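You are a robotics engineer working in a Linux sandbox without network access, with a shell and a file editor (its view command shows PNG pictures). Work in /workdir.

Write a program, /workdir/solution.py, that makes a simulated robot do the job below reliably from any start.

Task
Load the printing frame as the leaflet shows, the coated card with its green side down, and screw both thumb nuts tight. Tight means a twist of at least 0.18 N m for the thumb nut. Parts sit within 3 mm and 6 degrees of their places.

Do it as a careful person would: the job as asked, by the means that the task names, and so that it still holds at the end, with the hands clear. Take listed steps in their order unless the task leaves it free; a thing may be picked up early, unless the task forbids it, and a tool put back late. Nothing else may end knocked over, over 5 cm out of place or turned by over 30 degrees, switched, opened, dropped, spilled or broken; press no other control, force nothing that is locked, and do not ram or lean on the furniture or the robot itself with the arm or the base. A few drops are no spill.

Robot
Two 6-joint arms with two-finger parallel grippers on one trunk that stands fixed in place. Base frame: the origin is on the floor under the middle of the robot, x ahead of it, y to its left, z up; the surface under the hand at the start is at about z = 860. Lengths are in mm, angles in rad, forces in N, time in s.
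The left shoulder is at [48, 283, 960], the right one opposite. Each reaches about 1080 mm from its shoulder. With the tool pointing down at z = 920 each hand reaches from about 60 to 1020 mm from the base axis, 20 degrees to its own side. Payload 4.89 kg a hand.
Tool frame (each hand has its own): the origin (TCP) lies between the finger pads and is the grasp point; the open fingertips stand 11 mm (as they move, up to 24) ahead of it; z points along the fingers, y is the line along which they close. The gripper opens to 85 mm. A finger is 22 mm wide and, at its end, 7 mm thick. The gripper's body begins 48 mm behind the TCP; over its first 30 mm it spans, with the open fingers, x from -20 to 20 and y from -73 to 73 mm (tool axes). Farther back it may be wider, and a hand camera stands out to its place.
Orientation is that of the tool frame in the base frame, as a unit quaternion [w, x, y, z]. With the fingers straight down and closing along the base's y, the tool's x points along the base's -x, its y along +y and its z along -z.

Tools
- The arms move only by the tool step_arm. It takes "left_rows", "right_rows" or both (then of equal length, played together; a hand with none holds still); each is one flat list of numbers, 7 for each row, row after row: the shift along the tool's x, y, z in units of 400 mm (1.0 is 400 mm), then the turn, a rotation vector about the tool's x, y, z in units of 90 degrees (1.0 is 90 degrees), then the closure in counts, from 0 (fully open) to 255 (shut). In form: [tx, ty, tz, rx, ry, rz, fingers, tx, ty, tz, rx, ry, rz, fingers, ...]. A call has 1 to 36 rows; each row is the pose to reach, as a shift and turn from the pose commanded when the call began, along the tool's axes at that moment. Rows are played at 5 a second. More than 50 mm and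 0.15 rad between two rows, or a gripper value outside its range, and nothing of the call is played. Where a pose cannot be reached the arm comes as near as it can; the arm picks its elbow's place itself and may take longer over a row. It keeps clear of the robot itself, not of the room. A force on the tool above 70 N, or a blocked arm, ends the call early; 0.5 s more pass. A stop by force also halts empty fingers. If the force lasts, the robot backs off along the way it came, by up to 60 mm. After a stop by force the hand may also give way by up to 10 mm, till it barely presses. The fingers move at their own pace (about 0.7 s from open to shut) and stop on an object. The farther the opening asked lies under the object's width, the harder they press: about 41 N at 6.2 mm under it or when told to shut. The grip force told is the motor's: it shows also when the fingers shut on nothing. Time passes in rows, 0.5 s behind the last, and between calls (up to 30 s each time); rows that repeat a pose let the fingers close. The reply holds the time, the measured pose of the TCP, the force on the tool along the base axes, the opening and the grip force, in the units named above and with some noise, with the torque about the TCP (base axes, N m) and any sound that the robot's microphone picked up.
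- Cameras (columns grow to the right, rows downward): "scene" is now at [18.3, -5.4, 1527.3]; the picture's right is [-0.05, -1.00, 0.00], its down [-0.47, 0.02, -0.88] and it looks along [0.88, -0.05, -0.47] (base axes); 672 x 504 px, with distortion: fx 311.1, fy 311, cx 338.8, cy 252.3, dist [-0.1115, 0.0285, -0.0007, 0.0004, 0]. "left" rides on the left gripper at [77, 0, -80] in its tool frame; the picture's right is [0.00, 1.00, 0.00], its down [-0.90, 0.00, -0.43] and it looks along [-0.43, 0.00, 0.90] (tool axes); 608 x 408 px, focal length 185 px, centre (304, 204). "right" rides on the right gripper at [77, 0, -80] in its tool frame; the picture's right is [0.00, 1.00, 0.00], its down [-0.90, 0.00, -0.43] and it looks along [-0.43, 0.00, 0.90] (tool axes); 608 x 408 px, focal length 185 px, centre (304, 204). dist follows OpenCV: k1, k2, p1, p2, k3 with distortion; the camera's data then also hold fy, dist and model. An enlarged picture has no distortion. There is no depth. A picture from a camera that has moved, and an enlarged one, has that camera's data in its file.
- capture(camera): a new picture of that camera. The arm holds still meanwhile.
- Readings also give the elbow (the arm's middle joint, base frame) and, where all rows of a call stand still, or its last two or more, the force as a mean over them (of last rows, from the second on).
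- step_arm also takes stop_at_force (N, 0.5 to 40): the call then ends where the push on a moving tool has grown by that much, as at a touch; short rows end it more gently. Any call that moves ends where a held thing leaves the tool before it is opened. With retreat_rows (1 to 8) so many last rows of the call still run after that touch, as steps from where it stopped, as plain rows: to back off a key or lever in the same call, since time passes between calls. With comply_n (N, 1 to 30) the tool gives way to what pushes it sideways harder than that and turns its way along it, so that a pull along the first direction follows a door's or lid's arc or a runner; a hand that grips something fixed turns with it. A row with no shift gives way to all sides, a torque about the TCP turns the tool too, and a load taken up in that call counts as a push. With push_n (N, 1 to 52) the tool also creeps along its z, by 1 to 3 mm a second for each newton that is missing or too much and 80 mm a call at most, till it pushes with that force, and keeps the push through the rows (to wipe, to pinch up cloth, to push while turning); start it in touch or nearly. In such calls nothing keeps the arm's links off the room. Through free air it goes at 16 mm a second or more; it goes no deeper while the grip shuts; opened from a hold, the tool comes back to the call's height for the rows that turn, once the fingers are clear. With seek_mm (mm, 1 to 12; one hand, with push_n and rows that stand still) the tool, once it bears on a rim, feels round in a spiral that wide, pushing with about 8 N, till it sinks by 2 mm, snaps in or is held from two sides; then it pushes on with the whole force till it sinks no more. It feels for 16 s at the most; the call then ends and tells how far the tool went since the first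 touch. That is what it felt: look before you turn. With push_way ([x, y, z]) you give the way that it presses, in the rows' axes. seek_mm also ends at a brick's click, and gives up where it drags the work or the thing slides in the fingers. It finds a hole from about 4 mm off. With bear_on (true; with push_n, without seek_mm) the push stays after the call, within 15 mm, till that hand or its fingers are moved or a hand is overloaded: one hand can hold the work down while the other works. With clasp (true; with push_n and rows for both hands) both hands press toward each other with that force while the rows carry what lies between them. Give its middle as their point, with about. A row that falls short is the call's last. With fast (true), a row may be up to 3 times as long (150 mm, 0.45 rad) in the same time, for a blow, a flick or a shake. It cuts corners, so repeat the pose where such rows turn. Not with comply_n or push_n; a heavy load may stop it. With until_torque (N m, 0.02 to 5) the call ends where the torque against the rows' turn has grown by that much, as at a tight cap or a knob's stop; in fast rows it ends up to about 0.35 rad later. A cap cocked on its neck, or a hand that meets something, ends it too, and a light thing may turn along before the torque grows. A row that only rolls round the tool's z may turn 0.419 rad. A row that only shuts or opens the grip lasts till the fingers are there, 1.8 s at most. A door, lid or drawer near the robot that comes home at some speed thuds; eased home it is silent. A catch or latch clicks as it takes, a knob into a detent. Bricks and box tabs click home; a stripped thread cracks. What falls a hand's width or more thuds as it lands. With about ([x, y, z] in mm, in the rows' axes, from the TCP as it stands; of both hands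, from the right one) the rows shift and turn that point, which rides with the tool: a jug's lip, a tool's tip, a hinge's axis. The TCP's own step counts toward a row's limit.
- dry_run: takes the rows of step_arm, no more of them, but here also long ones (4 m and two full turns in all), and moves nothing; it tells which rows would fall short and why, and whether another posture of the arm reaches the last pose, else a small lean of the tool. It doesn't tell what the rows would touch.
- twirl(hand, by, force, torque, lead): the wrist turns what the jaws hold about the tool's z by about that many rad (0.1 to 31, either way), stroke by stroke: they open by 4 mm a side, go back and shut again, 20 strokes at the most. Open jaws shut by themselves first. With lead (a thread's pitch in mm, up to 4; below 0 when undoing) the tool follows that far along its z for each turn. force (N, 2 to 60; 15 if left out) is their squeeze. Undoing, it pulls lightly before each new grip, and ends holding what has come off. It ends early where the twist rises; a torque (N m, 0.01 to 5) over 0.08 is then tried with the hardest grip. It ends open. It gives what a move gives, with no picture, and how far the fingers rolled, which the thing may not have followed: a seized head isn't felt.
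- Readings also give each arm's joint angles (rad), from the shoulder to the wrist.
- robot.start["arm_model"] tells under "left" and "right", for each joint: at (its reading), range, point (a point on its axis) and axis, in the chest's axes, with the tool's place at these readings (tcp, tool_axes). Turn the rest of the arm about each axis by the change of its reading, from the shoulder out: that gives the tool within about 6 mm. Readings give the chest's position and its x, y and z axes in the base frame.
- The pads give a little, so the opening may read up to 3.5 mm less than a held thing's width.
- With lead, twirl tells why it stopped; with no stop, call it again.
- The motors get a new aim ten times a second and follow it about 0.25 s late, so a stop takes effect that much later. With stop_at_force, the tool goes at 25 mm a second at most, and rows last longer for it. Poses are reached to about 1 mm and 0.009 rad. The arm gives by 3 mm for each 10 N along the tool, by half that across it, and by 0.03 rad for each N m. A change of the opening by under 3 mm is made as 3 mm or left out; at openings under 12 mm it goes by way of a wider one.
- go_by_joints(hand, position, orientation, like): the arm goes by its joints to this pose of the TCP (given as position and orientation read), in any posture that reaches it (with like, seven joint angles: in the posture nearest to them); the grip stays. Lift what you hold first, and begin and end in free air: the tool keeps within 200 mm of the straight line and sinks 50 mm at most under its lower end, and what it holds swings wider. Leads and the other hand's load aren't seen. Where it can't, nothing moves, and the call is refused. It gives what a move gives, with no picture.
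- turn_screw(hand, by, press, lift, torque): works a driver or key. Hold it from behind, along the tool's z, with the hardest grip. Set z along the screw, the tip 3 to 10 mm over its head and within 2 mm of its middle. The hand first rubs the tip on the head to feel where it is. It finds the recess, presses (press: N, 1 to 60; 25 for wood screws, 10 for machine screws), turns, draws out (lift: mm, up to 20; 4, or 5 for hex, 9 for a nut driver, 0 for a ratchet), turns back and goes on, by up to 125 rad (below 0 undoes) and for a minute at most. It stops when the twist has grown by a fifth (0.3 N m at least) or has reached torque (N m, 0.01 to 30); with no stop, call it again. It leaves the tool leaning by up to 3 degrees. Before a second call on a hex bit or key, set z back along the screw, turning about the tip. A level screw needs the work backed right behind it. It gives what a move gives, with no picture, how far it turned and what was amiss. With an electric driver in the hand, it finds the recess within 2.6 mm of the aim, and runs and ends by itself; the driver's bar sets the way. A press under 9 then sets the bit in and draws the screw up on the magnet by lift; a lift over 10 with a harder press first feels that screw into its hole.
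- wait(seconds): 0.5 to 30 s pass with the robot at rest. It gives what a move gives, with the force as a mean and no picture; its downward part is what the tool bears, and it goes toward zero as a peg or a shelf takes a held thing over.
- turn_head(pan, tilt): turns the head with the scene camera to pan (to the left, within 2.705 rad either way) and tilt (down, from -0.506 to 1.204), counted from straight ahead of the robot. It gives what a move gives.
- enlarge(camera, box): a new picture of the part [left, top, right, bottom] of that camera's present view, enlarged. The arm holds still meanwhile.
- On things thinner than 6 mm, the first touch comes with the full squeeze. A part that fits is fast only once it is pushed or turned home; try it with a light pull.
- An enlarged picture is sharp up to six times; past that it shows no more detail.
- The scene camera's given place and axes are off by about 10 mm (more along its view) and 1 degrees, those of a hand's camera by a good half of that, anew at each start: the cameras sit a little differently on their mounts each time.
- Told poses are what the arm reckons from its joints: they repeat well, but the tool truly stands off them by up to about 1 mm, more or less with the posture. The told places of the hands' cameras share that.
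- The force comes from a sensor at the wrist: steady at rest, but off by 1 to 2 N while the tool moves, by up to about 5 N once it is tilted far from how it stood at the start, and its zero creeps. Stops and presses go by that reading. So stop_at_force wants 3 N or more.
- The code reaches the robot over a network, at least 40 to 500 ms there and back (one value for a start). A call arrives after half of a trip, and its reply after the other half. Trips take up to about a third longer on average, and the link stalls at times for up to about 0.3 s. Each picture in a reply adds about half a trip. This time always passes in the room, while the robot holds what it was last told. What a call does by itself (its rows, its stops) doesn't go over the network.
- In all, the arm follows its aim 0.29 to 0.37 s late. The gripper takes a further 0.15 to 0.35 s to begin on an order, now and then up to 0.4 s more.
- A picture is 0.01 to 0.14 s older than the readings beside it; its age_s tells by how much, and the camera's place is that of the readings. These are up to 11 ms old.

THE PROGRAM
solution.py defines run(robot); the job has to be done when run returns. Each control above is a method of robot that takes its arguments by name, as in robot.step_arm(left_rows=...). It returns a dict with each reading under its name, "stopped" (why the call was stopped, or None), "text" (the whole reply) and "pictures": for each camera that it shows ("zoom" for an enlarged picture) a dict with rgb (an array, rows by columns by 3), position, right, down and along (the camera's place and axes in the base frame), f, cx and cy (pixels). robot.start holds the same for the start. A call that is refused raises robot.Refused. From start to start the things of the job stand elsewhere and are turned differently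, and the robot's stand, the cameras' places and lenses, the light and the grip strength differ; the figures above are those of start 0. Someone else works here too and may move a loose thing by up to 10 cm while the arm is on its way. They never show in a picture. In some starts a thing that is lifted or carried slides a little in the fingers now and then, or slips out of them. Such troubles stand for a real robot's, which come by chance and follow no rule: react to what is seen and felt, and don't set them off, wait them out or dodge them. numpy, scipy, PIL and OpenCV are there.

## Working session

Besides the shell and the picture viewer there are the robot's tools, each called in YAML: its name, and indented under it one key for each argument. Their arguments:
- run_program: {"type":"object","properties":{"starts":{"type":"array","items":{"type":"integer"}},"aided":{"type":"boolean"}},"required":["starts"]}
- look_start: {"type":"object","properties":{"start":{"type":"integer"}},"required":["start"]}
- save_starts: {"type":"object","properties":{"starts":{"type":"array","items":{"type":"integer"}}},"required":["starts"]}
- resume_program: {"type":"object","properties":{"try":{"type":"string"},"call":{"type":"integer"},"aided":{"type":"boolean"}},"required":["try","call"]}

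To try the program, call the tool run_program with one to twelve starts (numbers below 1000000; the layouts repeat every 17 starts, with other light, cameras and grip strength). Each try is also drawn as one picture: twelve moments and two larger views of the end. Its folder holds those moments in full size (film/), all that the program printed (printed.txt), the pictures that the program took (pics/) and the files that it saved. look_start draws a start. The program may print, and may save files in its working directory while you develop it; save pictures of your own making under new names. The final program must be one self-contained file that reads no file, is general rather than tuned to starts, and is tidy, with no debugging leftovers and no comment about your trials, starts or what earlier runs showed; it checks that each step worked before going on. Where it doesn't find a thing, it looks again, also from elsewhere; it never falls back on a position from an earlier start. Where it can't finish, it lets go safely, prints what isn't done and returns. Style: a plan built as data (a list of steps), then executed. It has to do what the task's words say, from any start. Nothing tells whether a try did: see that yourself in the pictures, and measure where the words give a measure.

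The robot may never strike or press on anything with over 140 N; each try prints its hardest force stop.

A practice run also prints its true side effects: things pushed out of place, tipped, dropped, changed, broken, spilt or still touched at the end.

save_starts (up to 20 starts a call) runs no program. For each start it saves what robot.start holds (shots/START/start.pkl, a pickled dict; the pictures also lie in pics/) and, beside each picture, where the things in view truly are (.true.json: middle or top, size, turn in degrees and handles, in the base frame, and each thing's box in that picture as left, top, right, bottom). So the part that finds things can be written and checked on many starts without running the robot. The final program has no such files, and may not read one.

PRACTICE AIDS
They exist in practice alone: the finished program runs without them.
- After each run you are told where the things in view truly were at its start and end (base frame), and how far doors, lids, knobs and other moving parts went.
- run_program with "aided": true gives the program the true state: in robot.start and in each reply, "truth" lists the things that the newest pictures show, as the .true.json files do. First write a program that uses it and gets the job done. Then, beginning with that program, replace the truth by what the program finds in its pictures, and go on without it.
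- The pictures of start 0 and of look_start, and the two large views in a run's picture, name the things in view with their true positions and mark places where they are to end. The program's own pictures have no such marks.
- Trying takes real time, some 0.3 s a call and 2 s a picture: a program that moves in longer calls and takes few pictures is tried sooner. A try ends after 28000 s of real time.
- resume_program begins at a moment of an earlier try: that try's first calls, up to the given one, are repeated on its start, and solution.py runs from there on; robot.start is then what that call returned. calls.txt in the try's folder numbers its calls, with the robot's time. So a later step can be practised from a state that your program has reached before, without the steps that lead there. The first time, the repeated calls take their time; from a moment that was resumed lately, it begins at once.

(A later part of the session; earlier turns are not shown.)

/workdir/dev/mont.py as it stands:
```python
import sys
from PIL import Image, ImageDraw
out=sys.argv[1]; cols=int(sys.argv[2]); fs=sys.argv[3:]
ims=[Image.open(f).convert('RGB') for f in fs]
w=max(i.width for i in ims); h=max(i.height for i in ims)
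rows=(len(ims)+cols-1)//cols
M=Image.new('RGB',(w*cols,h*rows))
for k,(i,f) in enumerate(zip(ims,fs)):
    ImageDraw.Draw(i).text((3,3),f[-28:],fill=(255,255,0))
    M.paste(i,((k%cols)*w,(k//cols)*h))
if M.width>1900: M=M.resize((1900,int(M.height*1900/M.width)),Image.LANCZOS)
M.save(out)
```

run_program:
  starts: [100,101,103,105,108,109]
  aided: true

```text
start 100: the program ran to its end; ended at 217 s after 122 calls; force stops 0; side effects: none; picture: runs/015_start100/film.png
truly, at the start (base frame, mm): glass pane middle [835.0, 175.0, 879.0], turned -90.0 degrees; fern negative middle [730.0, 60.0, 879.0], turned -90.0 degrees; coated card middle [730.0, 175.0, 879.0], turned -90.0 degrees; felt pad middle [730.0, -335.0, 879.0], turned -90.0 degrees; pressure back middle [730.0, -215.0, 881.0], turned -90.0 degrees; pressure bar middle [840.0, -240.0, 880.0], turned -90.0 degrees; thumb nut middle [913.0, -225.0, 873.0], turned -90.0 degrees; thumb nut middle [889.0, -403.0, 873.0], turned -179.0 degrees; yellow t-shirt middle [741.0, 370.0, 892.0], its own corners (two of the hem, then the upper outer ends) [[686.0, 332.0, 861.0], [725.0, 354.0, 861.0], [822.0, 322.0, 865.0], [703.0, 461.0, 861.0]], the middle of its top edge [818.0, 417.0, 869.0], 23% lying open
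truly, at the end (base frame, mm): glass pane middle [825.0, -69.0, 873.0], turned -90.0 degrees; fern negative middle [825.0, -70.0, 876.0], turned -90.0 degrees; coated card middle [825.0, -67.0, 883.0], turned -90.0 degrees; felt pad middle [730.0, -335.0, 879.0], turned -90.0 degrees; pressure back middle [730.0, -215.0, 881.0], turned -90.0 degrees; pressure bar middle [840.0, -240.0, 880.0], turned -90.0 degrees; thumb nut middle [913.0, -225.0, 873.0], turned -90.0 degrees; thumb nut middle [889.0, -403.0, 873.0], turned -179.0 degrees; printing frame middle [825.0, -70.0, 887.0], turned -90.0 degrees; printing frame parts board middle [780.0, -80.0, 869.0], turned -90.0 degrees; printing frame leaflet middle [1072.0, -82.0, 993.0], turned -89.0 degrees; painting bench top left drawer middle [777.0, 81.0, 730.0], slid to 0.0 (shut 0.0, open 601.0); rinsing jar middle [990.0, -370.0, 910.0], turned 90.0 degrees; painting bench bottom left drawer middle [777.0, 81.0, 612.0], slid to 0.0 (shut 0.0, open 601.0); painting bench top right drawer middle [777.0, -380.0, 730.0], slid to 0.0 (shut 0.0, open 601.0); ultrasonic run key middle [971.0, 258.0, 890.0], slid to -0.0 (shut 0.0, open 4.0)
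truly, parts that move: ultrasonic run key slides from 0 (shut) to 4 (open) mm: -0 at the start, -0 to -0 on the way, -0 at the end; painting bench top left drawer slides from 0 (shut) to 601 (open) mm: 0 at the start, 0 to 0 on the way, 0 at the end; painting bench top right drawer slides from 0 (shut) to 601 (open) mm: 0 at the start, 0 to 0 on the way, 0 at the end; painting bench bottom right drawer slides from 0 (shut) to 601 (open) mm: 0 at the start, 0 to 0 on the way, 0 at the end; painting bench bottom left drawer slides from 0 (shut) to 601 (open) mm: 0 at the start, 0 to 0 on the way, 0 at the end
SLID ho coated card [ 0.6  0.5 -1.9] {'name': 'coated card', 'centre': [561.0, 0.0, 998.0], 'size': [84.0, 56.0, 3.0], 'yaw': 132.0, 'tilt': 90, 'foot_top_z': [956.0, 1040.0]} 55.9 20.2
SLID over coated card [ 0.2  2.7 -0.9] {'name': 'coated card', 'centre': [826.0, -68.0, 921.0], 'size': [84.0, 56.0, 3.0], 'yaw': -90.0, 'tilt': 179, 'foot_top_z': [919.0, 923.0]} 55.9 19.7
SLID near coated card [ 0.7  3.  -0.6] {'name': 'coated card', 'centre': [826.0, -67.0, 897.0], 'size': [84.0, 56.0, 3.0], 'yaw': -90.0, 'tilt': 179, 'foot_top_z': [895.0, 899.0]} 55.9 20.2
BADPLACE coated card {'name': 'coated card', 'centre': [825.0, -67.0, 883.0], 'size': [84.0, 56.0, 3.0], 'yaw': -90.0, 'tilt': 174, 'foot_top_z': [877.0, 889.0]}

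start 101: the program ran to its end; ended at 292 s after 188 calls; force stops 0; side effects: none; picture: runs/015_start101/film.png
truly, at the start (base frame, mm): glass pane middle [835.0, 175.0, 879.0], turned -90.0 degrees; fern negative middle [730.0, 60.0, 879.0], turned -90.0 degrees; coated card middle [730.0, 175.0, 879.0], turned -90.0 degrees; felt pad middle [730.0, -335.0, 879.0], turned -90.0 degrees; pressure back middle [730.0, -215.0, 881.0], turned -90.0 degrees; pressure bar middle [840.0, -240.0, 880.0], turned -90.0 degrees; thumb nut middle [888.0, -358.0, 875.0], turned -9.0 degrees; thumb nut middle [885.0, -433.0, 867.0], turned 18.0 degrees; yellow t-shirt middle [742.0, 370.0, 892.0], its own corners (two of the hem, then the upper outer ends) [[686.0, 332.0, 861.0], [726.0, 353.0, 861.0], [822.0, 322.0, 865.0], [703.0, 461.0, 861.0]], the middle of its top edge [818.0, 417.0, 869.0], 23% lying open
truly, at the end (base frame, mm): glass pane middle [825.0, -70.0, 873.0], turned -90.0 degrees; fern negative middle [825.0, -71.0, 876.0], turned -90.0 degrees; coated card middle [824.0, -71.0, 878.0], turned -90.0 degrees; felt pad middle [824.0, -71.0, 881.0], turned -90.0 degrees; pressure back middle [824.0, -71.0, 886.0], turned -90.0 degrees; pressure bar middle [825.0, -71.0, 891.0], turned -90.0 degrees; thumb nut middle [888.0, -358.0, 875.0], turned -9.0 degrees; thumb nut middle [885.0, -433.0, 867.0], turned 18.0 degrees; yellow t-shirt middle [742.0, 370.0, 892.0], its own corners (two of the hem, then the upper outer ends) [[686.0, 332.0, 861.0], [726.0, 353.0, 861.0], [822.0, 322.0, 865.0], [703.0, 461.0, 861.0]], the middle of its top edge [818.0, 417.0, 869.0], 23% lying open; paint rag middle [756.0, -508.0, 861.0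], its own corners [[836.0, -580.0, 861.0], [828.0, -432.0, 863.0], [681.0, -438.0, 863.0], [689.0, -585.0, 862.0]], 100% lying open
truly, parts that move: ultrasonic run key slides from 0 (shut) to 4 (open) mm: -0 at the start, -0 to -0 on the way, -0 at the end; painting bench top left drawer slides from 0 (shut) to 601 (open) mm: 0 at the start, 0 to 0 on the way, 0 at the end; painting bench top right drawer slides from 0 (shut) to 601 (open) mm: 0 at the start, 0 to 0 on the way, 0 at the end; painting bench bottom right drawer slides from 0 (shut) to 601 (open) mm: 0 at the start, 0 to 0 on the way, 0 at the end; painting bench bottom left drawer slides from 0 (shut) to 601 (open) mm: 0 at the start, 0 to 0 on the way, 0 at the end
done 292.1

start 103: the program ran to its end; ended at 286 s after 181 calls; force stops 0; side effects: none; picture: runs/015_start103/film.png
truly, at the start (base frame, mm): glass pane middle [885.0, 275.0, 879.0], turned -90.0 degrees; fern negative middle [780.0, 160.0, 879.0], turned -90.0 degrees; coated card middle [780.0, 275.0, 879.0], turned -90.0 degrees; felt pad middle [780.0, -235.0, 879.0], turned -90.0 degrees; pressure back middle [780.0, -115.0, 881.0], turned -90.0 degrees; pressure bar middle [890.0, -140.0, 880.0], turned -90.0 degrees; thumb nut middle [701.0, -227.0, 868.0], turned 49.0 degrees; thumb nut middle [939.0, -154.0, 875.0], turned 165.0 degrees
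truly, at the end (base frame, mm): glass pane middle [874.0, 30.0, 873.0], turned -90.0 degrees; fern negative middle [875.0, 30.0, 876.0], turned -90.0 degrees; coated card middle [875.0, 29.0, 878.0], turned -90.0 degrees; felt pad middle [875.0, 30.0, 881.0], turned -90.0 degrees; pressure back middle [875.0, 30.0, 886.0], turned -90.0 degrees; pressure bar middle [874.0, 29.0, 891.0], turned -90.0 degrees; thumb nut middle [701.0, -227.0, 868.0], turned 49.0 degrees; thumb nut middle [939.0, -154.0, 875.0], turned 165.0 degrees; blue fern tea towel middle [611.0, -664.0, 880.0], its own corners [[495.0, -751.0, 863.0], [639.0, -709.0, 861.0], [740.0, -633.0, 874.0], [545.0, -630.0, 861.0]], 30% lying open; yellow t-shirt middle [792.0, 470.0, 892.0], its own corners (two of the hem, then the upper outer ends) [[736.0, 432.0, 861.0], [776.0, 453.0, 861.0], [872.0, 422.0, 865.0], [753.0, 561.0, 861.0]], the middle of its top edge [868.0, 517.0, 869.0], 23% lying open
truly, parts that move: painting bench top left drawer slides from 0 (shut) to 601 (open) mm: 0 at the start, 0 to 0 on the way, 0 at the end; painting bench bottom left drawer slides from 0 (shut) to 601 (open) mm: 0 at the start, 0 to 0 on the way, 0 at the end; painting bench top right drawer slides from 0 (shut) to 601 (open) mm: 0 at the start, 0 to 0 on the way, 0 at the end; painting bench bottom right drawer slides from 0 (shut) to 601 (open) mm: 0 at the start, 0 to 0 on the way, 0 at the end
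SLID over coated card [-0.6  0.3 -2.2] {'name': 'coated card', 'centre': [875.0, 31.0, 919.0], 'size': [84.0, 56.0, 3.0], 'yaw': -90.0, 'tilt': 180, 'foot_top_z': [917.0, 921.0]} 56.1 18.2
SLID near coated card [-0.8  0.9 -2.7] {'name': 'coated card', 'centre': [874.0, 31.0, 895.0], 'size': [84.0, 56.0, 3.0], 'yaw': -90.0, 'tilt': 179, 'foot_top_z': [894.0, 897.0]} 56.1 18.6
done 286.1

start 105: the program ran to its end; ended at 212 s after 128 calls; force stops 0; side effects: none; picture: runs/015_start105/film.png
truly, at the start (base frame, mm): glass pane middle [835.0, 275.0, 879.0], turned -90.0 degrees; fern negative middle [730.0, 160.0, 879.0], turned -90.0 degrees; coated card middle [730.0, 275.0, 879.0], turned -90.0 degrees; felt pad middle [730.0, -235.0, 879.0], turned -90.0 degrees; pressure back middle [730.0, -115.0, 881.0], turned -90.0 degrees; pressure bar middle [840.0, -140.0, 880.0], turned -90.0 degrees; thumb nut middle [652.0, -211.0, 870.0], turned 117.0 degrees; thumb nut middle [829.0, -304.0, 867.0], turned 125.0 degrees; printing frame parts board middle [780.0, 20.0, 869.0], turned -90.0 degrees; yellow t-shirt middle [742.0, 470.0, 892.0], its own corners (two of the hem, then the upper outer ends) [[686.0, 432.0, 861.0], [726.0, 453.0, 861.0], [822.0, 422.0, 865.0], [703.0, 561.0, 861.0]], the middle of its top edge [818.0, 517.0, 869.0], 23% lying open; paint rag middle [756.0, -408.0, 861.0], its own corners [[836.0, -480.0, 861.0], [828.0, -332.0, 863.0], [681.0, -338.0, 863.0], [689.0, -485.0, 862.0]], 100% lying open; printing frame middle [825.0, 30.0, 888.0], turned -90.0 degrees
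truly, at the end (base frame, mm): glass pane middle [825.0, 30.0, 873.0], turned -89.0 degrees; fern negative middle [785.0, 70.0, 887.0], turned -93.0 degrees; coated card middle [825.0, 30.0, 885.0], turned -91.0 degrees; felt pad middle [730.0, -235.0, 879.0], turned -90.0 degrees; pressure back middle [730.0, -115.0, 881.0], turned -90.0 degrees; pressure bar middle [840.0, -140.0, 880.0], turned -90.0 degrees; thumb nut middle [652.0, -211.0, 870.0], turned 119.0 degrees; thumb nut middle [829.0, -304.0, 867.0], turned 125.0 degrees; printing frame middle [825.0, 30.0, 887.0], turned -90.0 degrees; printing frame parts board middle [780.0, 20.0, 869.0], turned -90.0 degrees; printing frame leaflet middle [1075.0, 82.0, 993.0], turned -88.0 degrees; painting bench top left drawer middle [777.0, 180.0, 730.0], slid to 0.0 (shut 0.0, open 601.0); rinsing jar middle [990.0, -270.0, 910.0], turned 90.0 degrees; painting bench bottom left drawer middle [777.0, 180.0, 612.0], slid to 0.0 (shut 0.0, open 601.0); painting bench top right drawer middle [777.0, -280.0, 730.0], slid to 0.0 (shut 0.0, open 601.0); yellow t-shirt middle [742.0, 470.0, 892.0], its own corners (two of the hem, then the upper outer ends) [[686.0, 432.0, 861.0], [726.0, 453.0, 861.0], [822.0, 422.0, 865.0], [703.0, 561.0, 861.0]], the middle of its top edge [818.0, 517.0, 869.0], 23% lying open
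truly, parts that move: painting bench top left drawer slides from 0 (shut) to 601 (open) mm: 0 at the start, 0 to 0 on the way, 0 at the end; ultrasonic run key slides from 0 (shut) to 4 (open) mm: -0 at the start, -0 to -0 on the way, -0 at the end; painting bench bottom left drawer slides from 0 (shut) to 601 (open) mm: 0 at the start, 0 to 0 on the way, 0 at the end; painting bench top right drawer slides from 0 (shut) to 601 (open) mm: 0 at the start, 0 to 0 on the way, 0 at the end; painting bench bottom right drawer slides from 0 (shut) to 601 (open) mm: 0 at the start, 0 to 0 on the way, 0 at the end
T glass pane the left hand did not arrive: stopped in row 7 (left hand): the held thing left the tool; the commanded pose is now the measured one
{'name': 'glass pane', 'centre': [836.0, 176.0, 869.0], 'size': [84.0, 56.0, 3.0], 'yaw': -92.0, 'tilt': 0, 'foot_top_z': [868.0, 871.0]}
T fern negative the left hand did not arrive: stopped in row 8 (left hand): the held thing left the tool; the commanded pose is now the measured one
{'name': 'fern negative', 'centre': [786.0, 70.0, 887.0], 'size': [84.0, 56.0, 2.0], 'yaw': -93.0, 'tilt': 0, 'foot_top_z': [886.0, 888.0]}
MISS fern negative [786.  70. 887.] {'name': 'fern negative', 'centre': [785.0, 70.0, 887.0], 'size': [84.0, 56.0, 2.0], 'yaw': -93.0, 'tilt': 4, 'foot_top_z': [884.0, 891.0]} 53.6
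BADPLACE coated card {'name': 'coated card', 'centre': [825.0, 30.0, 885.0], 'size': [84.0, 56.0, 3.0], 'yaw': -91.0, 'tilt': 163, 'foot_top_z': [875.0, 895.0]}

start 108: the program ran to its end; ended at 282 s after 192 calls; force stops 0; side effects: none; picture: runs/015_start108/film.png
truly, at the start (base frame, mm): glass pane middle [835.0, 275.0, 879.0], turned -90.0 degrees; fern negative middle [730.0, 160.0, 879.0], turned -90.0 degrees; coated card middle [730.0, 275.0, 879.0], turned -90.0 degrees; felt pad middle [730.0, -235.0, 879.0], turned -90.0 degrees; pressure back middle [730.0, -115.0, 881.0], turned -90.0 degrees; pressure bar middle [840.0, -140.0, 880.0], turned -90.0 degrees; thumb nut middle [892.0, -288.0, 875.0], turned -83.0 degrees; thumb nut middle [880.0, -223.0, 875.0], turned -14.0 degrees; yellow t-shirt middle [742.0, 470.0, 892.0], its own corners (two of the hem, then the upper outer ends) [[686.0, 432.0, 861.0], [726.0, 453.0, 861.0], [822.0, 422.0, 865.0], [703.0, 561.0, 861.0]], the middle of its top edge [818.0, 517.0, 869.0], 23% lying open; airbrush colour cup middle [880.0, 410.0, 876.0], turned 90.0 degrees; airbrush colour cup middle [880.0, 470.0, 876.0], turned 90.0 degrees; ultrasonic run key middle [971.0, 358.0, 890.0], slid to -0.0 (shut 0.0, open 4.0); separated paint bottle middle [880.0, 580.0, 908.0], turned 90.0 degrees; printing frame parts board middle [780.0, 20.0, 869.0], turned -90.0 degrees; printing frame middle [825.0, 30.0, 887.0], turned -90.0 degrees; paint rag middle [756.0, -408.0, 861.0], its own corners [[836.0, -480.0, 861.0], [828.0, -332.0, 863.0], [681.0, -338.0, 863.0], [689.0, -485.0, 862.0]], 100% lying open
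truly, at the end (base frame, mm): glass pane middle [825.0, 31.0, 873.0], turned -90.0 degrees; fern negative middle [825.0, 31.0, 876.0], turned -90.0 degrees; coated card middle [825.0, 30.0, 878.0], turned -90.0 degrees; felt pad middle [825.0, 31.0, 881.0], turned -90.0 degrees; pressure back middle [825.0, 30.0, 886.0], turned -90.0 degrees; pressure bar middle [826.0, 31.0, 891.0], turned -90.0 degrees; thumb nut middle [892.0, -288.0, 875.0], turned -83.0 degrees; thumb nut middle [880.0, -223.0, 875.0], turned -14.0 degrees; blue fern tea towel middle [561.0, -664.0, 880.0], its own corners [[445.0, -751.0, 863.0], [589.0, -709.0, 861.0], [690.0, -633.0, 874.0], [495.0, -630.0, 861.0]], 30% lying open; yellow t-shirt middle [742.0, 470.0, 892.0], its own corners (two of the hem, then the upper outer ends) [[686.0, 432.0, 861.0], [726.0, 453.0, 861.0], [822.0, 422.0, 865.0], [703.0, 561.0, 861.0]], the middle of its top edge [818.0, 517.0, 869.0], 23% lying open; paint rag middle [756.0, -408.0, 861.0], its own corners [[836.0, -480.0, 861.0], [828.0, -332.0, 863.0], [681.0, -338.0, 863.0], [689.0, -485.0, 862.0]], 100% lying open
truly, parts that move: ultrasonic run key slides from 0 (shut) to 4 (open) mm: -0 at the start, -0 to -0 on the way, -0 at the end; painting bench top left drawer slides from 0 (shut) to 601 (open) mm: 0 at the start, 0 to 0 on the way, 0 at the end; painting bench top right drawer slides from 0 (shut) to 601 (open) mm: 0 at the start, 0 to 0 on the way, 0 at the end; painting bench bottom right drawer slides from 0 (shut) to 601 (open) mm: 0 at the start, 0 to 0 on the way, 0 at the end; painting bench bottom left drawer slides from 0 (shut) to 601 (open) mm: 0 at the start, 0 to 0 on the way, 0 at the end
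done 282.2

start 109: the program ran to its end; ended at 306 s after 211 calls; force stops 0; side effects: none; picture: runs/015_start109/film.png
truly, at the start (base frame, mm): glass pane middle [835.0, 275.0, 879.0], turned -90.0 degrees; fern negative middle [730.0, 160.0, 879.0], turned -90.0 degrees; coated card middle [730.0, 275.0, 879.0], turned -90.0 degrees; felt pad middle [730.0, -235.0, 879.0], turned -90.0 degrees; pressure back middle [730.0, -115.0, 881.0], turned -90.0 degrees; pressure bar middle [840.0, -140.0, 880.0], turned -90.0 degrees; thumb nut middle [909.0, -57.0, 870.0], turned -106.0 degrees; thumb nut middle [914.0, -195.0, 867.0], turned 88.0 degrees; yellow t-shirt middle [742.0, 470.0, 892.0], its own corners (two of the hem, then the upper outer ends) [[686.0, 432.0, 861.0], [726.0, 453.0, 861.0], [822.0, 422.0, 865.0], [703.0, 561.0, 861.0]], the middle of its top edge [818.0, 517.0, 869.0], 23% lying open
truly, at the end (base frame, mm): glass pane middle [825.0, 30.0, 873.0], turned -90.0 degrees; fern negative middle [824.0, 29.0, 876.0], turned -90.0 degrees; coated card middle [824.0, 30.0, 878.0], turned -90.0 degrees; felt pad middle [825.0, 30.0, 881.0], turned -90.0 degrees; pressure back middle [824.0, 30.0, 886.0], turned -90.0 degrees; pressure bar middle [825.0, 30.0, 891.0], turned -90.0 degrees; thumb nut middle [909.0, -57.0, 870.0], turned -106.0 degrees; thumb nut middle [914.0, -195.0, 867.0], turned 88.0 degrees; blue fern tea towel middle [561.0, -664.0, 880.0], its own corners [[445.0, -751.0, 863.0], [589.0, -709.0, 861.0], [690.0, -633.0, 874.0], [495.0, -630.0, 861.0]], 30% lying open; yellow t-shirt middle [742.0, 470.0, 892.0], its own corners (two of the hem, then the upper outer ends) [[686.0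, 432.0, 861.0], [726.0, 453.0, 861.0], [822.0, 422.0, 865.0], [703.0, 561.0, 861.0]], the middle of its top edge [818.0, 517.0, 869.0], 23% lying open; paint rag middle [756.0, -408.0, 861.0], its own corners [[836.0, -480.0, 861.0], [828.0, -332.0, 863.0], [681.0, -338.0, 863.0], [689.0, -485.0, 862.0]], 100% lying open
truly, parts that move: painting bench top left drawer slides from 0 (shut) to 601 (open) mm: 0 at the start, 0 to 0 on the way, 0 at the end; ultrasonic run key slides from 0 (shut) to 4 (open) mm: -0 at the start, -0 to -0 on the way, -0 at the end; painting bench top right drawer slides from 0 (shut) to 601 (open) mm: 0 at the start, 0 to 0 on the way, 0 at the end; painting bench bottom right drawer slides from 0 (shut) to 601 (open) mm: 0 at the start, 0 to 0 on the way, 0 at the end; painting bench bottom left drawer slides from 0 (shut) to 601 (open) mm: 0 at the start, 0 to 0 on the way, 0 at the end
T glass pane the left hand did not arrive: stopped in row 7 (left hand): the held thing left the tool; the commanded pose is now the measured one
{'name': 'glass pane', 'centre': [831.0, 181.0, 869.0], 'size': [84.0, 56.0, 3.0], 'yaw': -90.0, 'tilt': 0, 'foot_top_z': [868.0, 871.0]}
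T coated card the left hand did not arrive: stopped in row 3 (left hand): the held thing left the tool; the commanded pose is now the measured one
{'name': 'coated card', 'centre': [730.0, 275.0, 879.0], 'size': [84.0, 56.0, 3.0], 'yaw': -90.0, 'tilt': 0, 'foot_top_z': [878.0, 881.0]}
T pressure back the right hand did not arrive: stopped in row 3 (right hand): the held thing left the tool; the commanded pose is now the measured one
{'name': 'pressure back', 'centre': [731.0, -115.0, 881.0], 'size': [84.0, 56.0, 6.0], 'yaw': -88.0, 'tilt': 0, 'foot_top_z': [878.0, 884.0]}
done 306.3
```

```bash
cd /workdir; grep -n "left the tool" -B2 -A1 runs/015_start105/calls.txt | cut -c1-600; echo; grep -n "left the tool" -B1 -A0 runs/015_start109/calls.txt | cut -c1-600; ls runs/015_start105; head -5 runs/015_start105/calls.txt | cut -c1-400
```

```text
calls.txt
film
film.png
log.pkl
pics
printed.txt
solution.py
1 2.2 s step_arm
2 4.8 s step_arm
3 6.0 s turn_head
4 6.1 s capture
5 6.4 s enlarge
```

View /workdir/runs/015_start105/film.png

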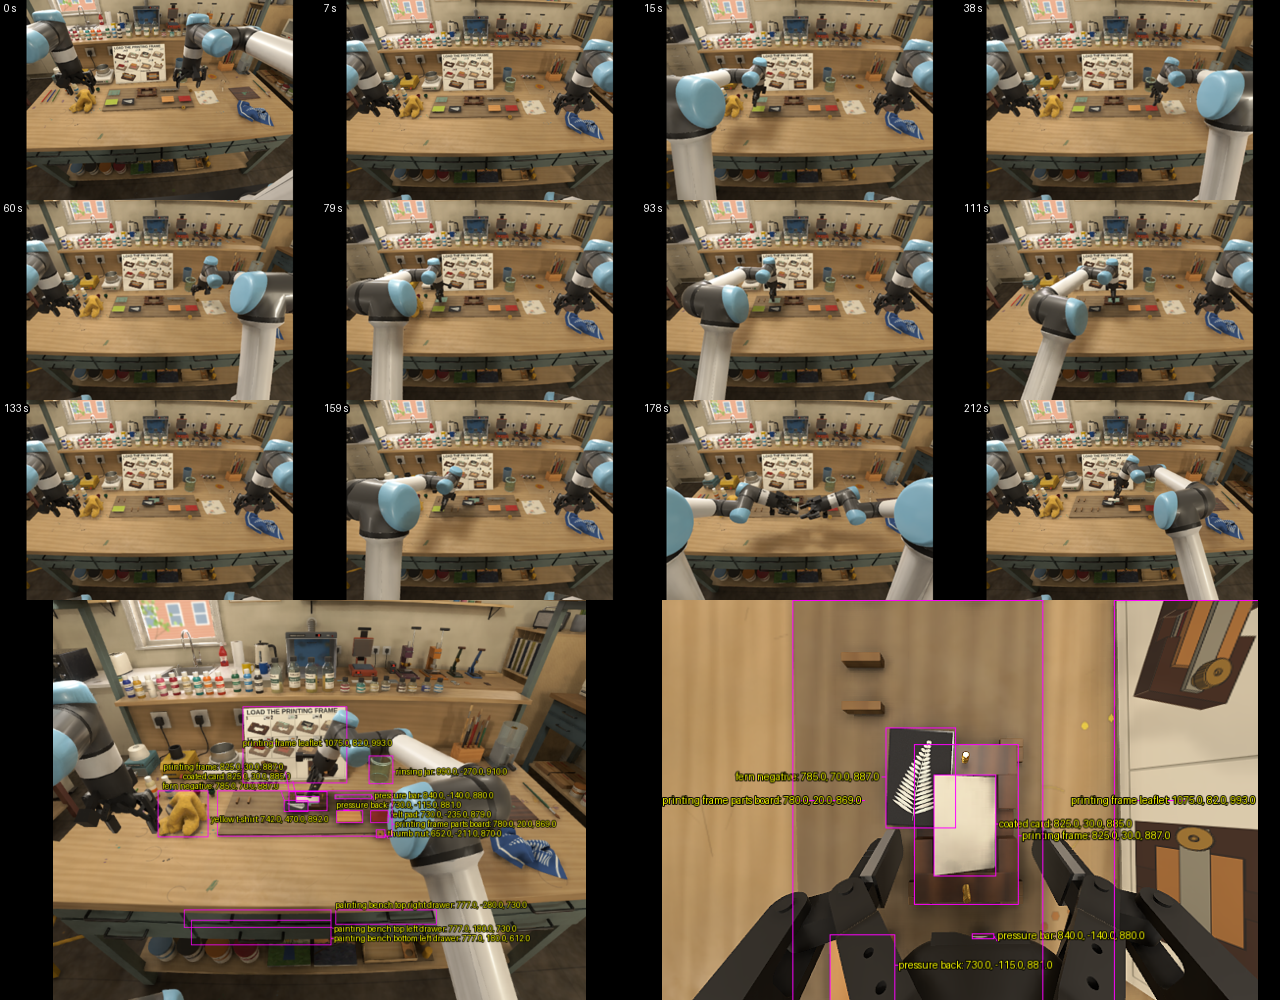

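```bash
cd /workdir
python3 - <<'E'
import pickle,cv2,numpy as np
for s in (105,109):
    L=pickle.load(open(f'/workdir/runs/015_start{s}/log.pkl','rb'))
    for i,l in enumerate(L):
        if l['tag'].startswith('lost') or (i+1<len(L) and L[i+1]['tag'].startswith('lost')):
            print(s,i,l['tag'],l['width'],l['tool'][:3,3].round(1))
            if l['tag'].startswith('lost'): cv2.imwrite(f'pics/lost{s}_{i}.png',cv2.imdecode(l['pic']['rgb'],1)[...,::-1])
E
python3 dev/mont.py pics/m.png 3 pics/lost10*.png; sed -n 40,75p runs/015_start105/calls.txt
```

```text
105 19 lift glass pane 56.0 [834.8 274.8 935.2]
105 20 lost glass pane 52.4 [829.2 125.3 938.9]
105 29 lift fern negative 56.0 [730.2 159.6 934.8]
105 30 lost fern negative 52.8 [823.9  31.6 939.3]
109 19 lift glass pane 56.0 [834.7 274.6 935.5]
109 20 lost glass pane 51.2 [828.7 125.1 939.9]
109 34 grip coated card 56.0 [729.8 238.7 894.5]
109 35 lost coated card 52.4 [729.4 238.5 932.4]
109 52 grip pressure back 56.0 [ 729.4 -116.7  897.1]
109 53 lost pressure back 51.6 [ 729.8 -115.9  934.9]
40 71.9 s step_arm
41 72.0 s enlarge
42 73.5 s step_arm
43 74.8 s step_arm
44 76.6 s step_arm
45 78.8 s step_arm
46 79.0 s enlarge
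47 80.5 s step_arm
48 80.6 s enlarge
49 82.8 s step_arm
50 82.9 s enlarge
51 87.2 s step_arm
52 91.2 s step_arm
53 91.4 s enlarge
54 92.9 s step_arm
55 94.1 s step_arm
56 95.9 s step_arm
57 98.3 s step_arm
58 98.5 s enlarge
59 100.0 s step_arm
60 100.2 s enlarge
61 102.7 s step_arm
62 102.8 s enlarge
63 104.3 s step_arm
64 105.6 s step_arm
65 106.8 s step_arm
66 106.9 s enlarge
67 110.5 s step_arm
68 111.8 s step_arm
69 113.2 s step_arm
70 114.6 s step_arm
71 116.2 s step_arm
72 116.3 s enlarge
73 118.8 s step_arm
74 119.0 s enlarge
75 120.5 s step_arm
```

View /workdir/pics/m.png

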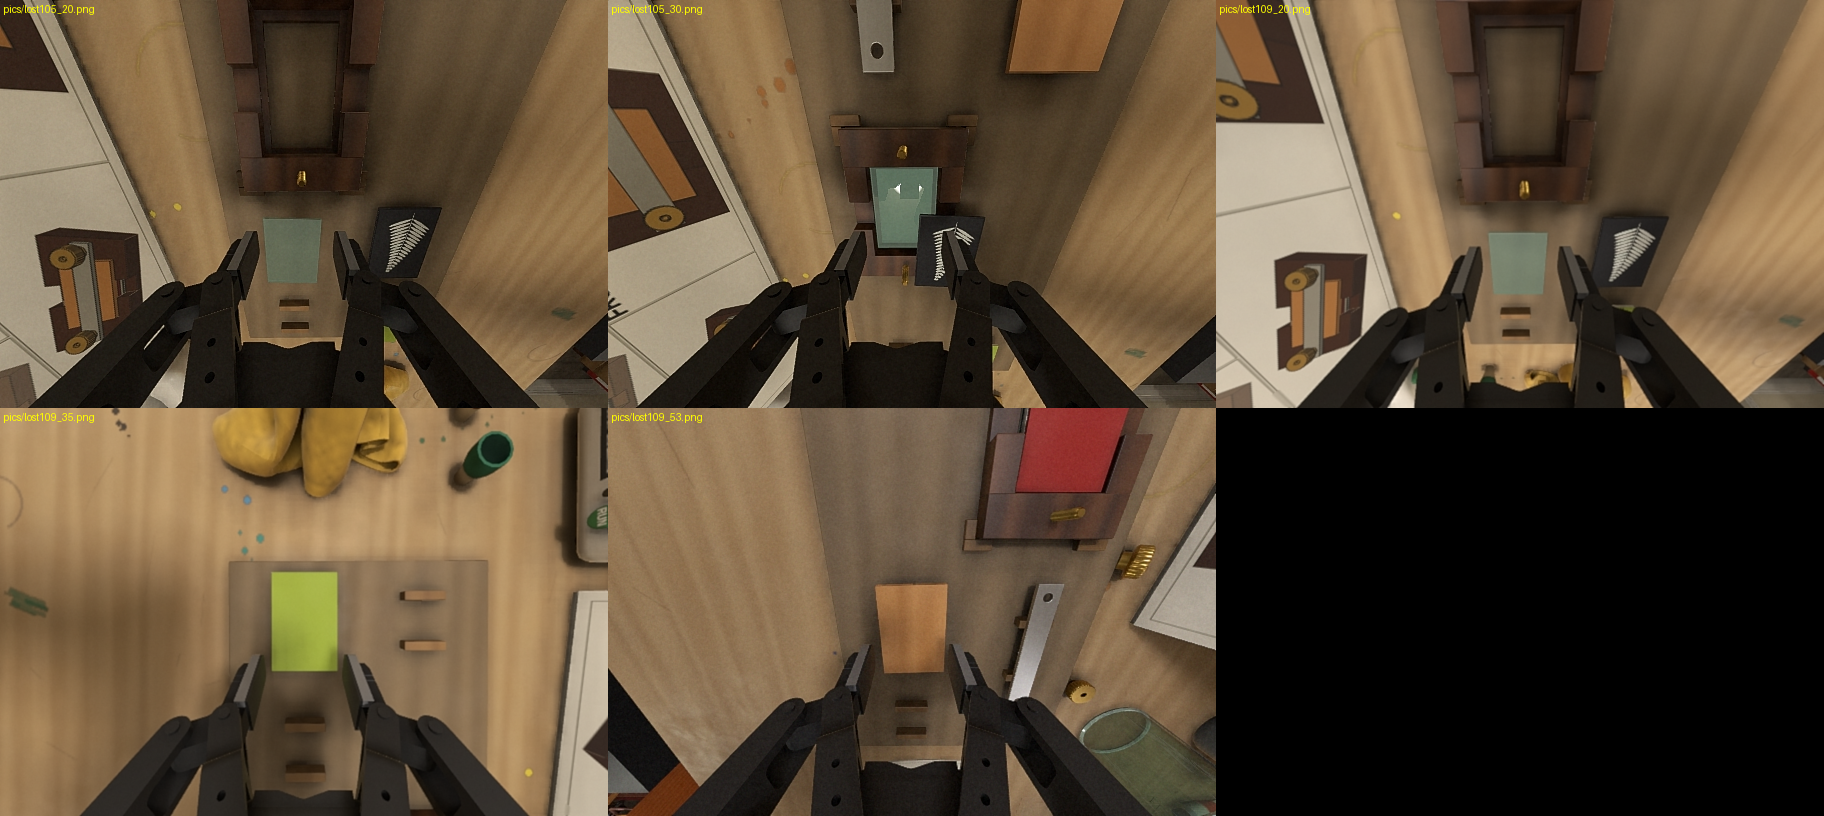

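```bash
cd /workdir; cat > dev/data.py <<'E'
import pickle,glob,cv2,numpy as np
def logs(pattern='runs/01[45]_start*/log.pkl'):
    out={}
    for f in sorted(glob.glob('/workdir/'+pattern)):
        out[int(f.split('start')[1].split('/')[0])]=pickle.load(open(f,'rb'))
    return out
def pic(l):
    p=dict(l['pic']); p['rgb']=cv2.imdecode(p['rgb'],1); return p
def sheet(ims,cols,out='/workdir/pics/m.png',labels=None,maxw=1900):
    h=max(i.shape[0] for i in ims); w=max(i.shape[1] for i in ims); rows=-(-len(ims)//cols)
    M=np.zeros((rows*h,cols*w,3),np.uint8)
    for k,i in enumerate(ims):
        i=np.ascontiguousarray(i if i.ndim==3 else np.dstack([i]*3)).astype(np.uint8)
        if labels: cv2.putText(i,str(labels[k]),(3,14),0,.5,(255,255,0),1,16)
        M[k//cols*h:k//cols*h+i.shape[0],k%cols*w:k%cols*w+i.shape[1]]=i
    if M.shape[1]>maxw: M=cv2.resize(M,(maxw,int(M.shape[0]*maxw/M.shape[1])),interpolation=cv2.INTER_AREA)
    cv2.imwrite(out,M[...,::-1])
E
cd dev; python3 - <<'E'
from data import *
D=logs()
ims=[];lb=[]
for s in (100,103,109):
    for l in D[s]:
        if l['tag'] in('scene r','survey'): ims.append(pic(l)['rgb']); lb.append((s,l['tag']))
sheet(ims,3,labels=lb)
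E
```

```text
(no output)
```

View /workdir/pics/m.png

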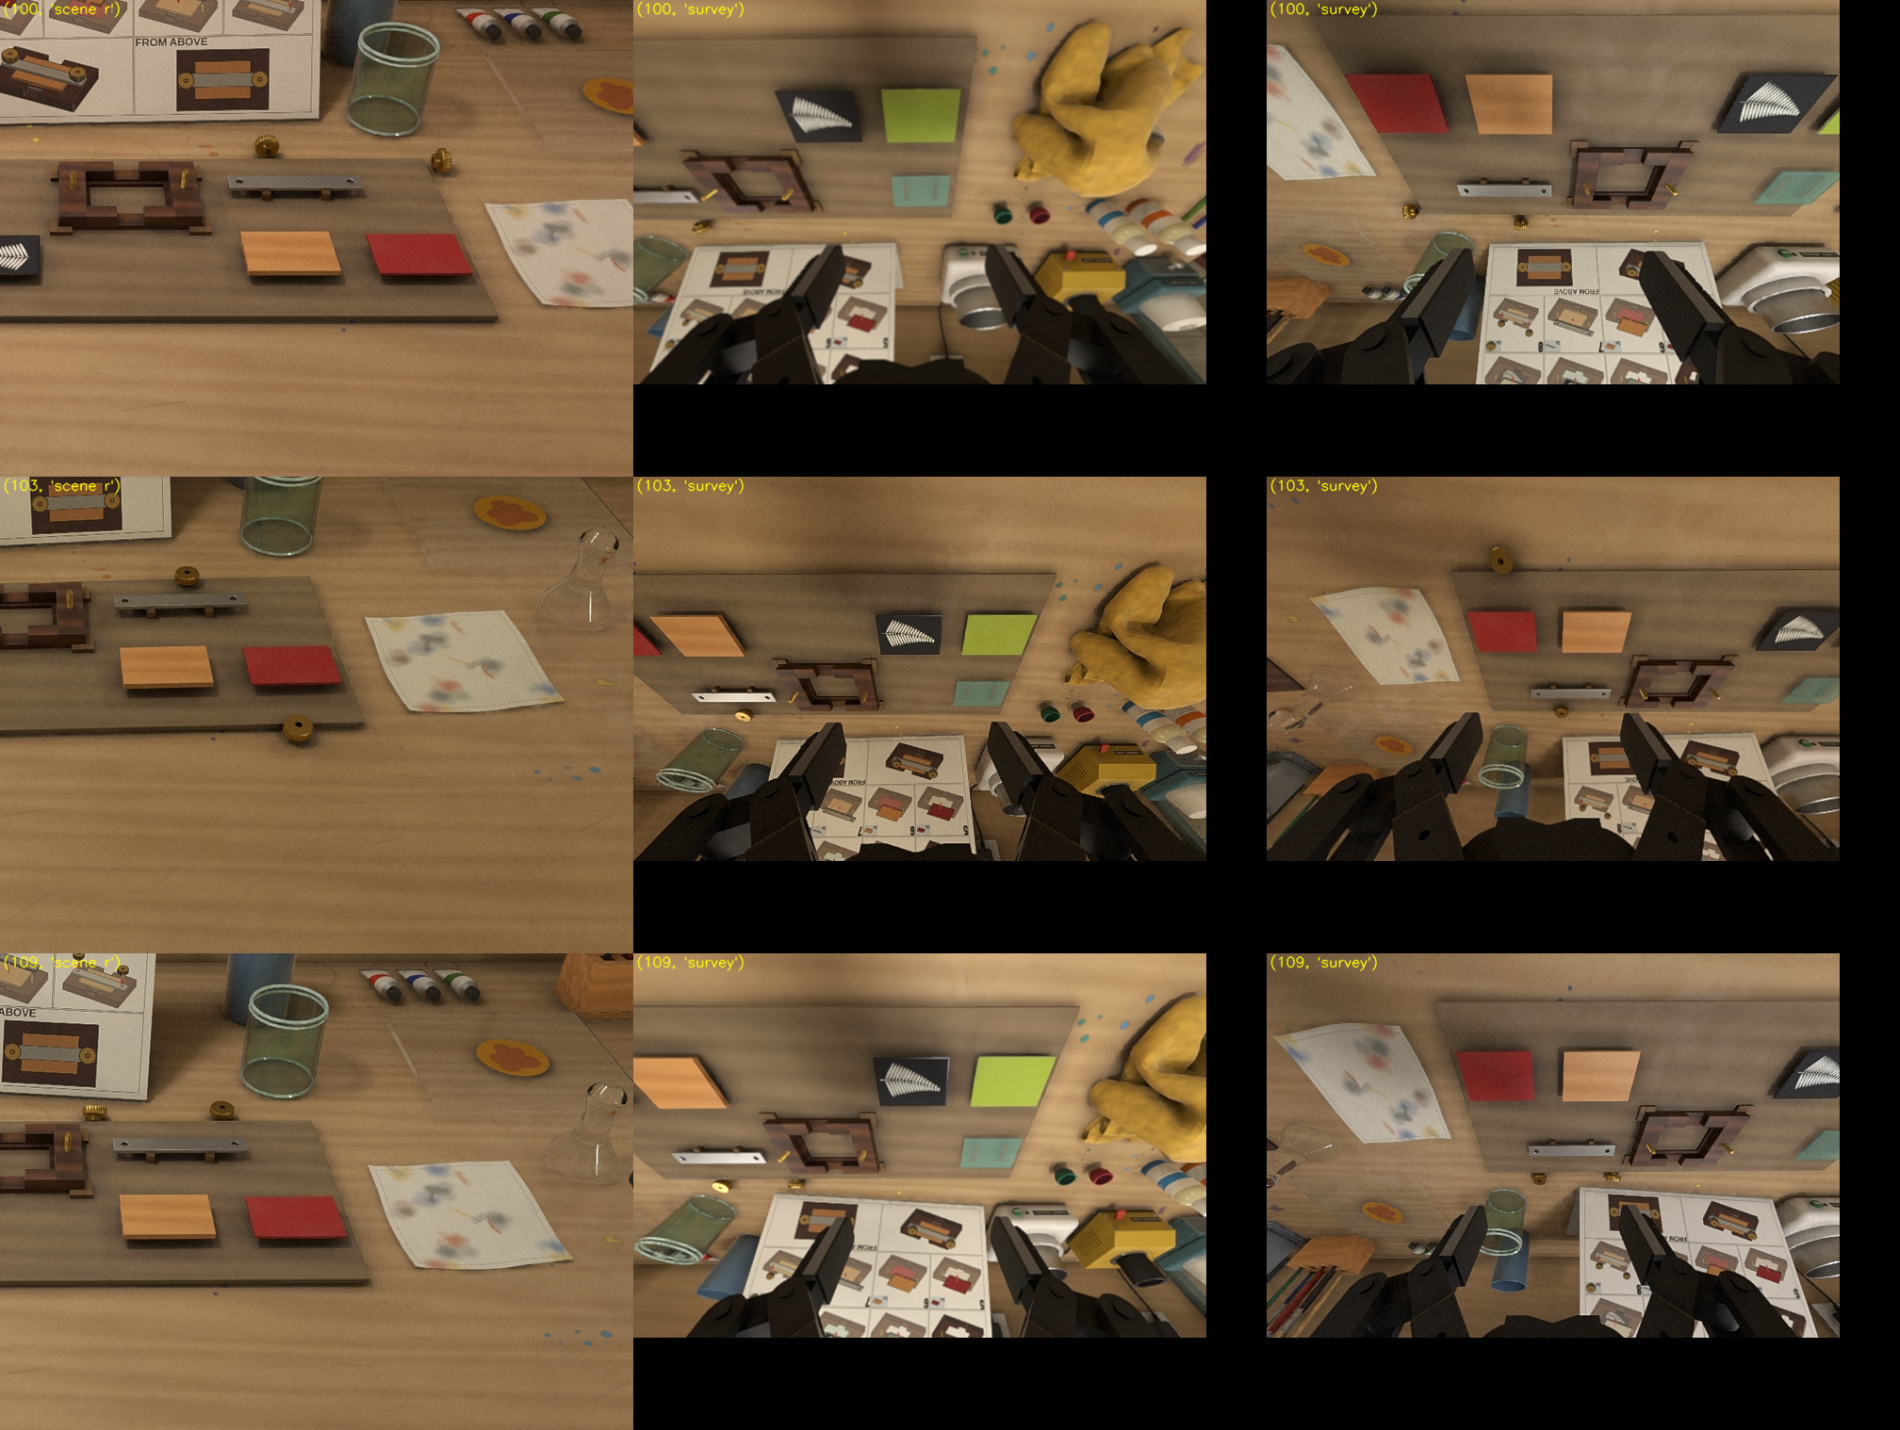

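```bash
cd /workdir/dev; python3 - <<'E'
from data import *
D=logs()
ims=[];lb=[]
for l in D[108]:
    if l['tag'].split()[0] in('look','near','placed'): ims.append(pic(l)['rgb']); lb.append(l['tag'])
sheet(ims[:9],3,labels=lb[:9]); sheet(ims[9:],3,labels=lb[9:],out='/workdir/pics/m2.png')
E
```

```text
(no output)
```

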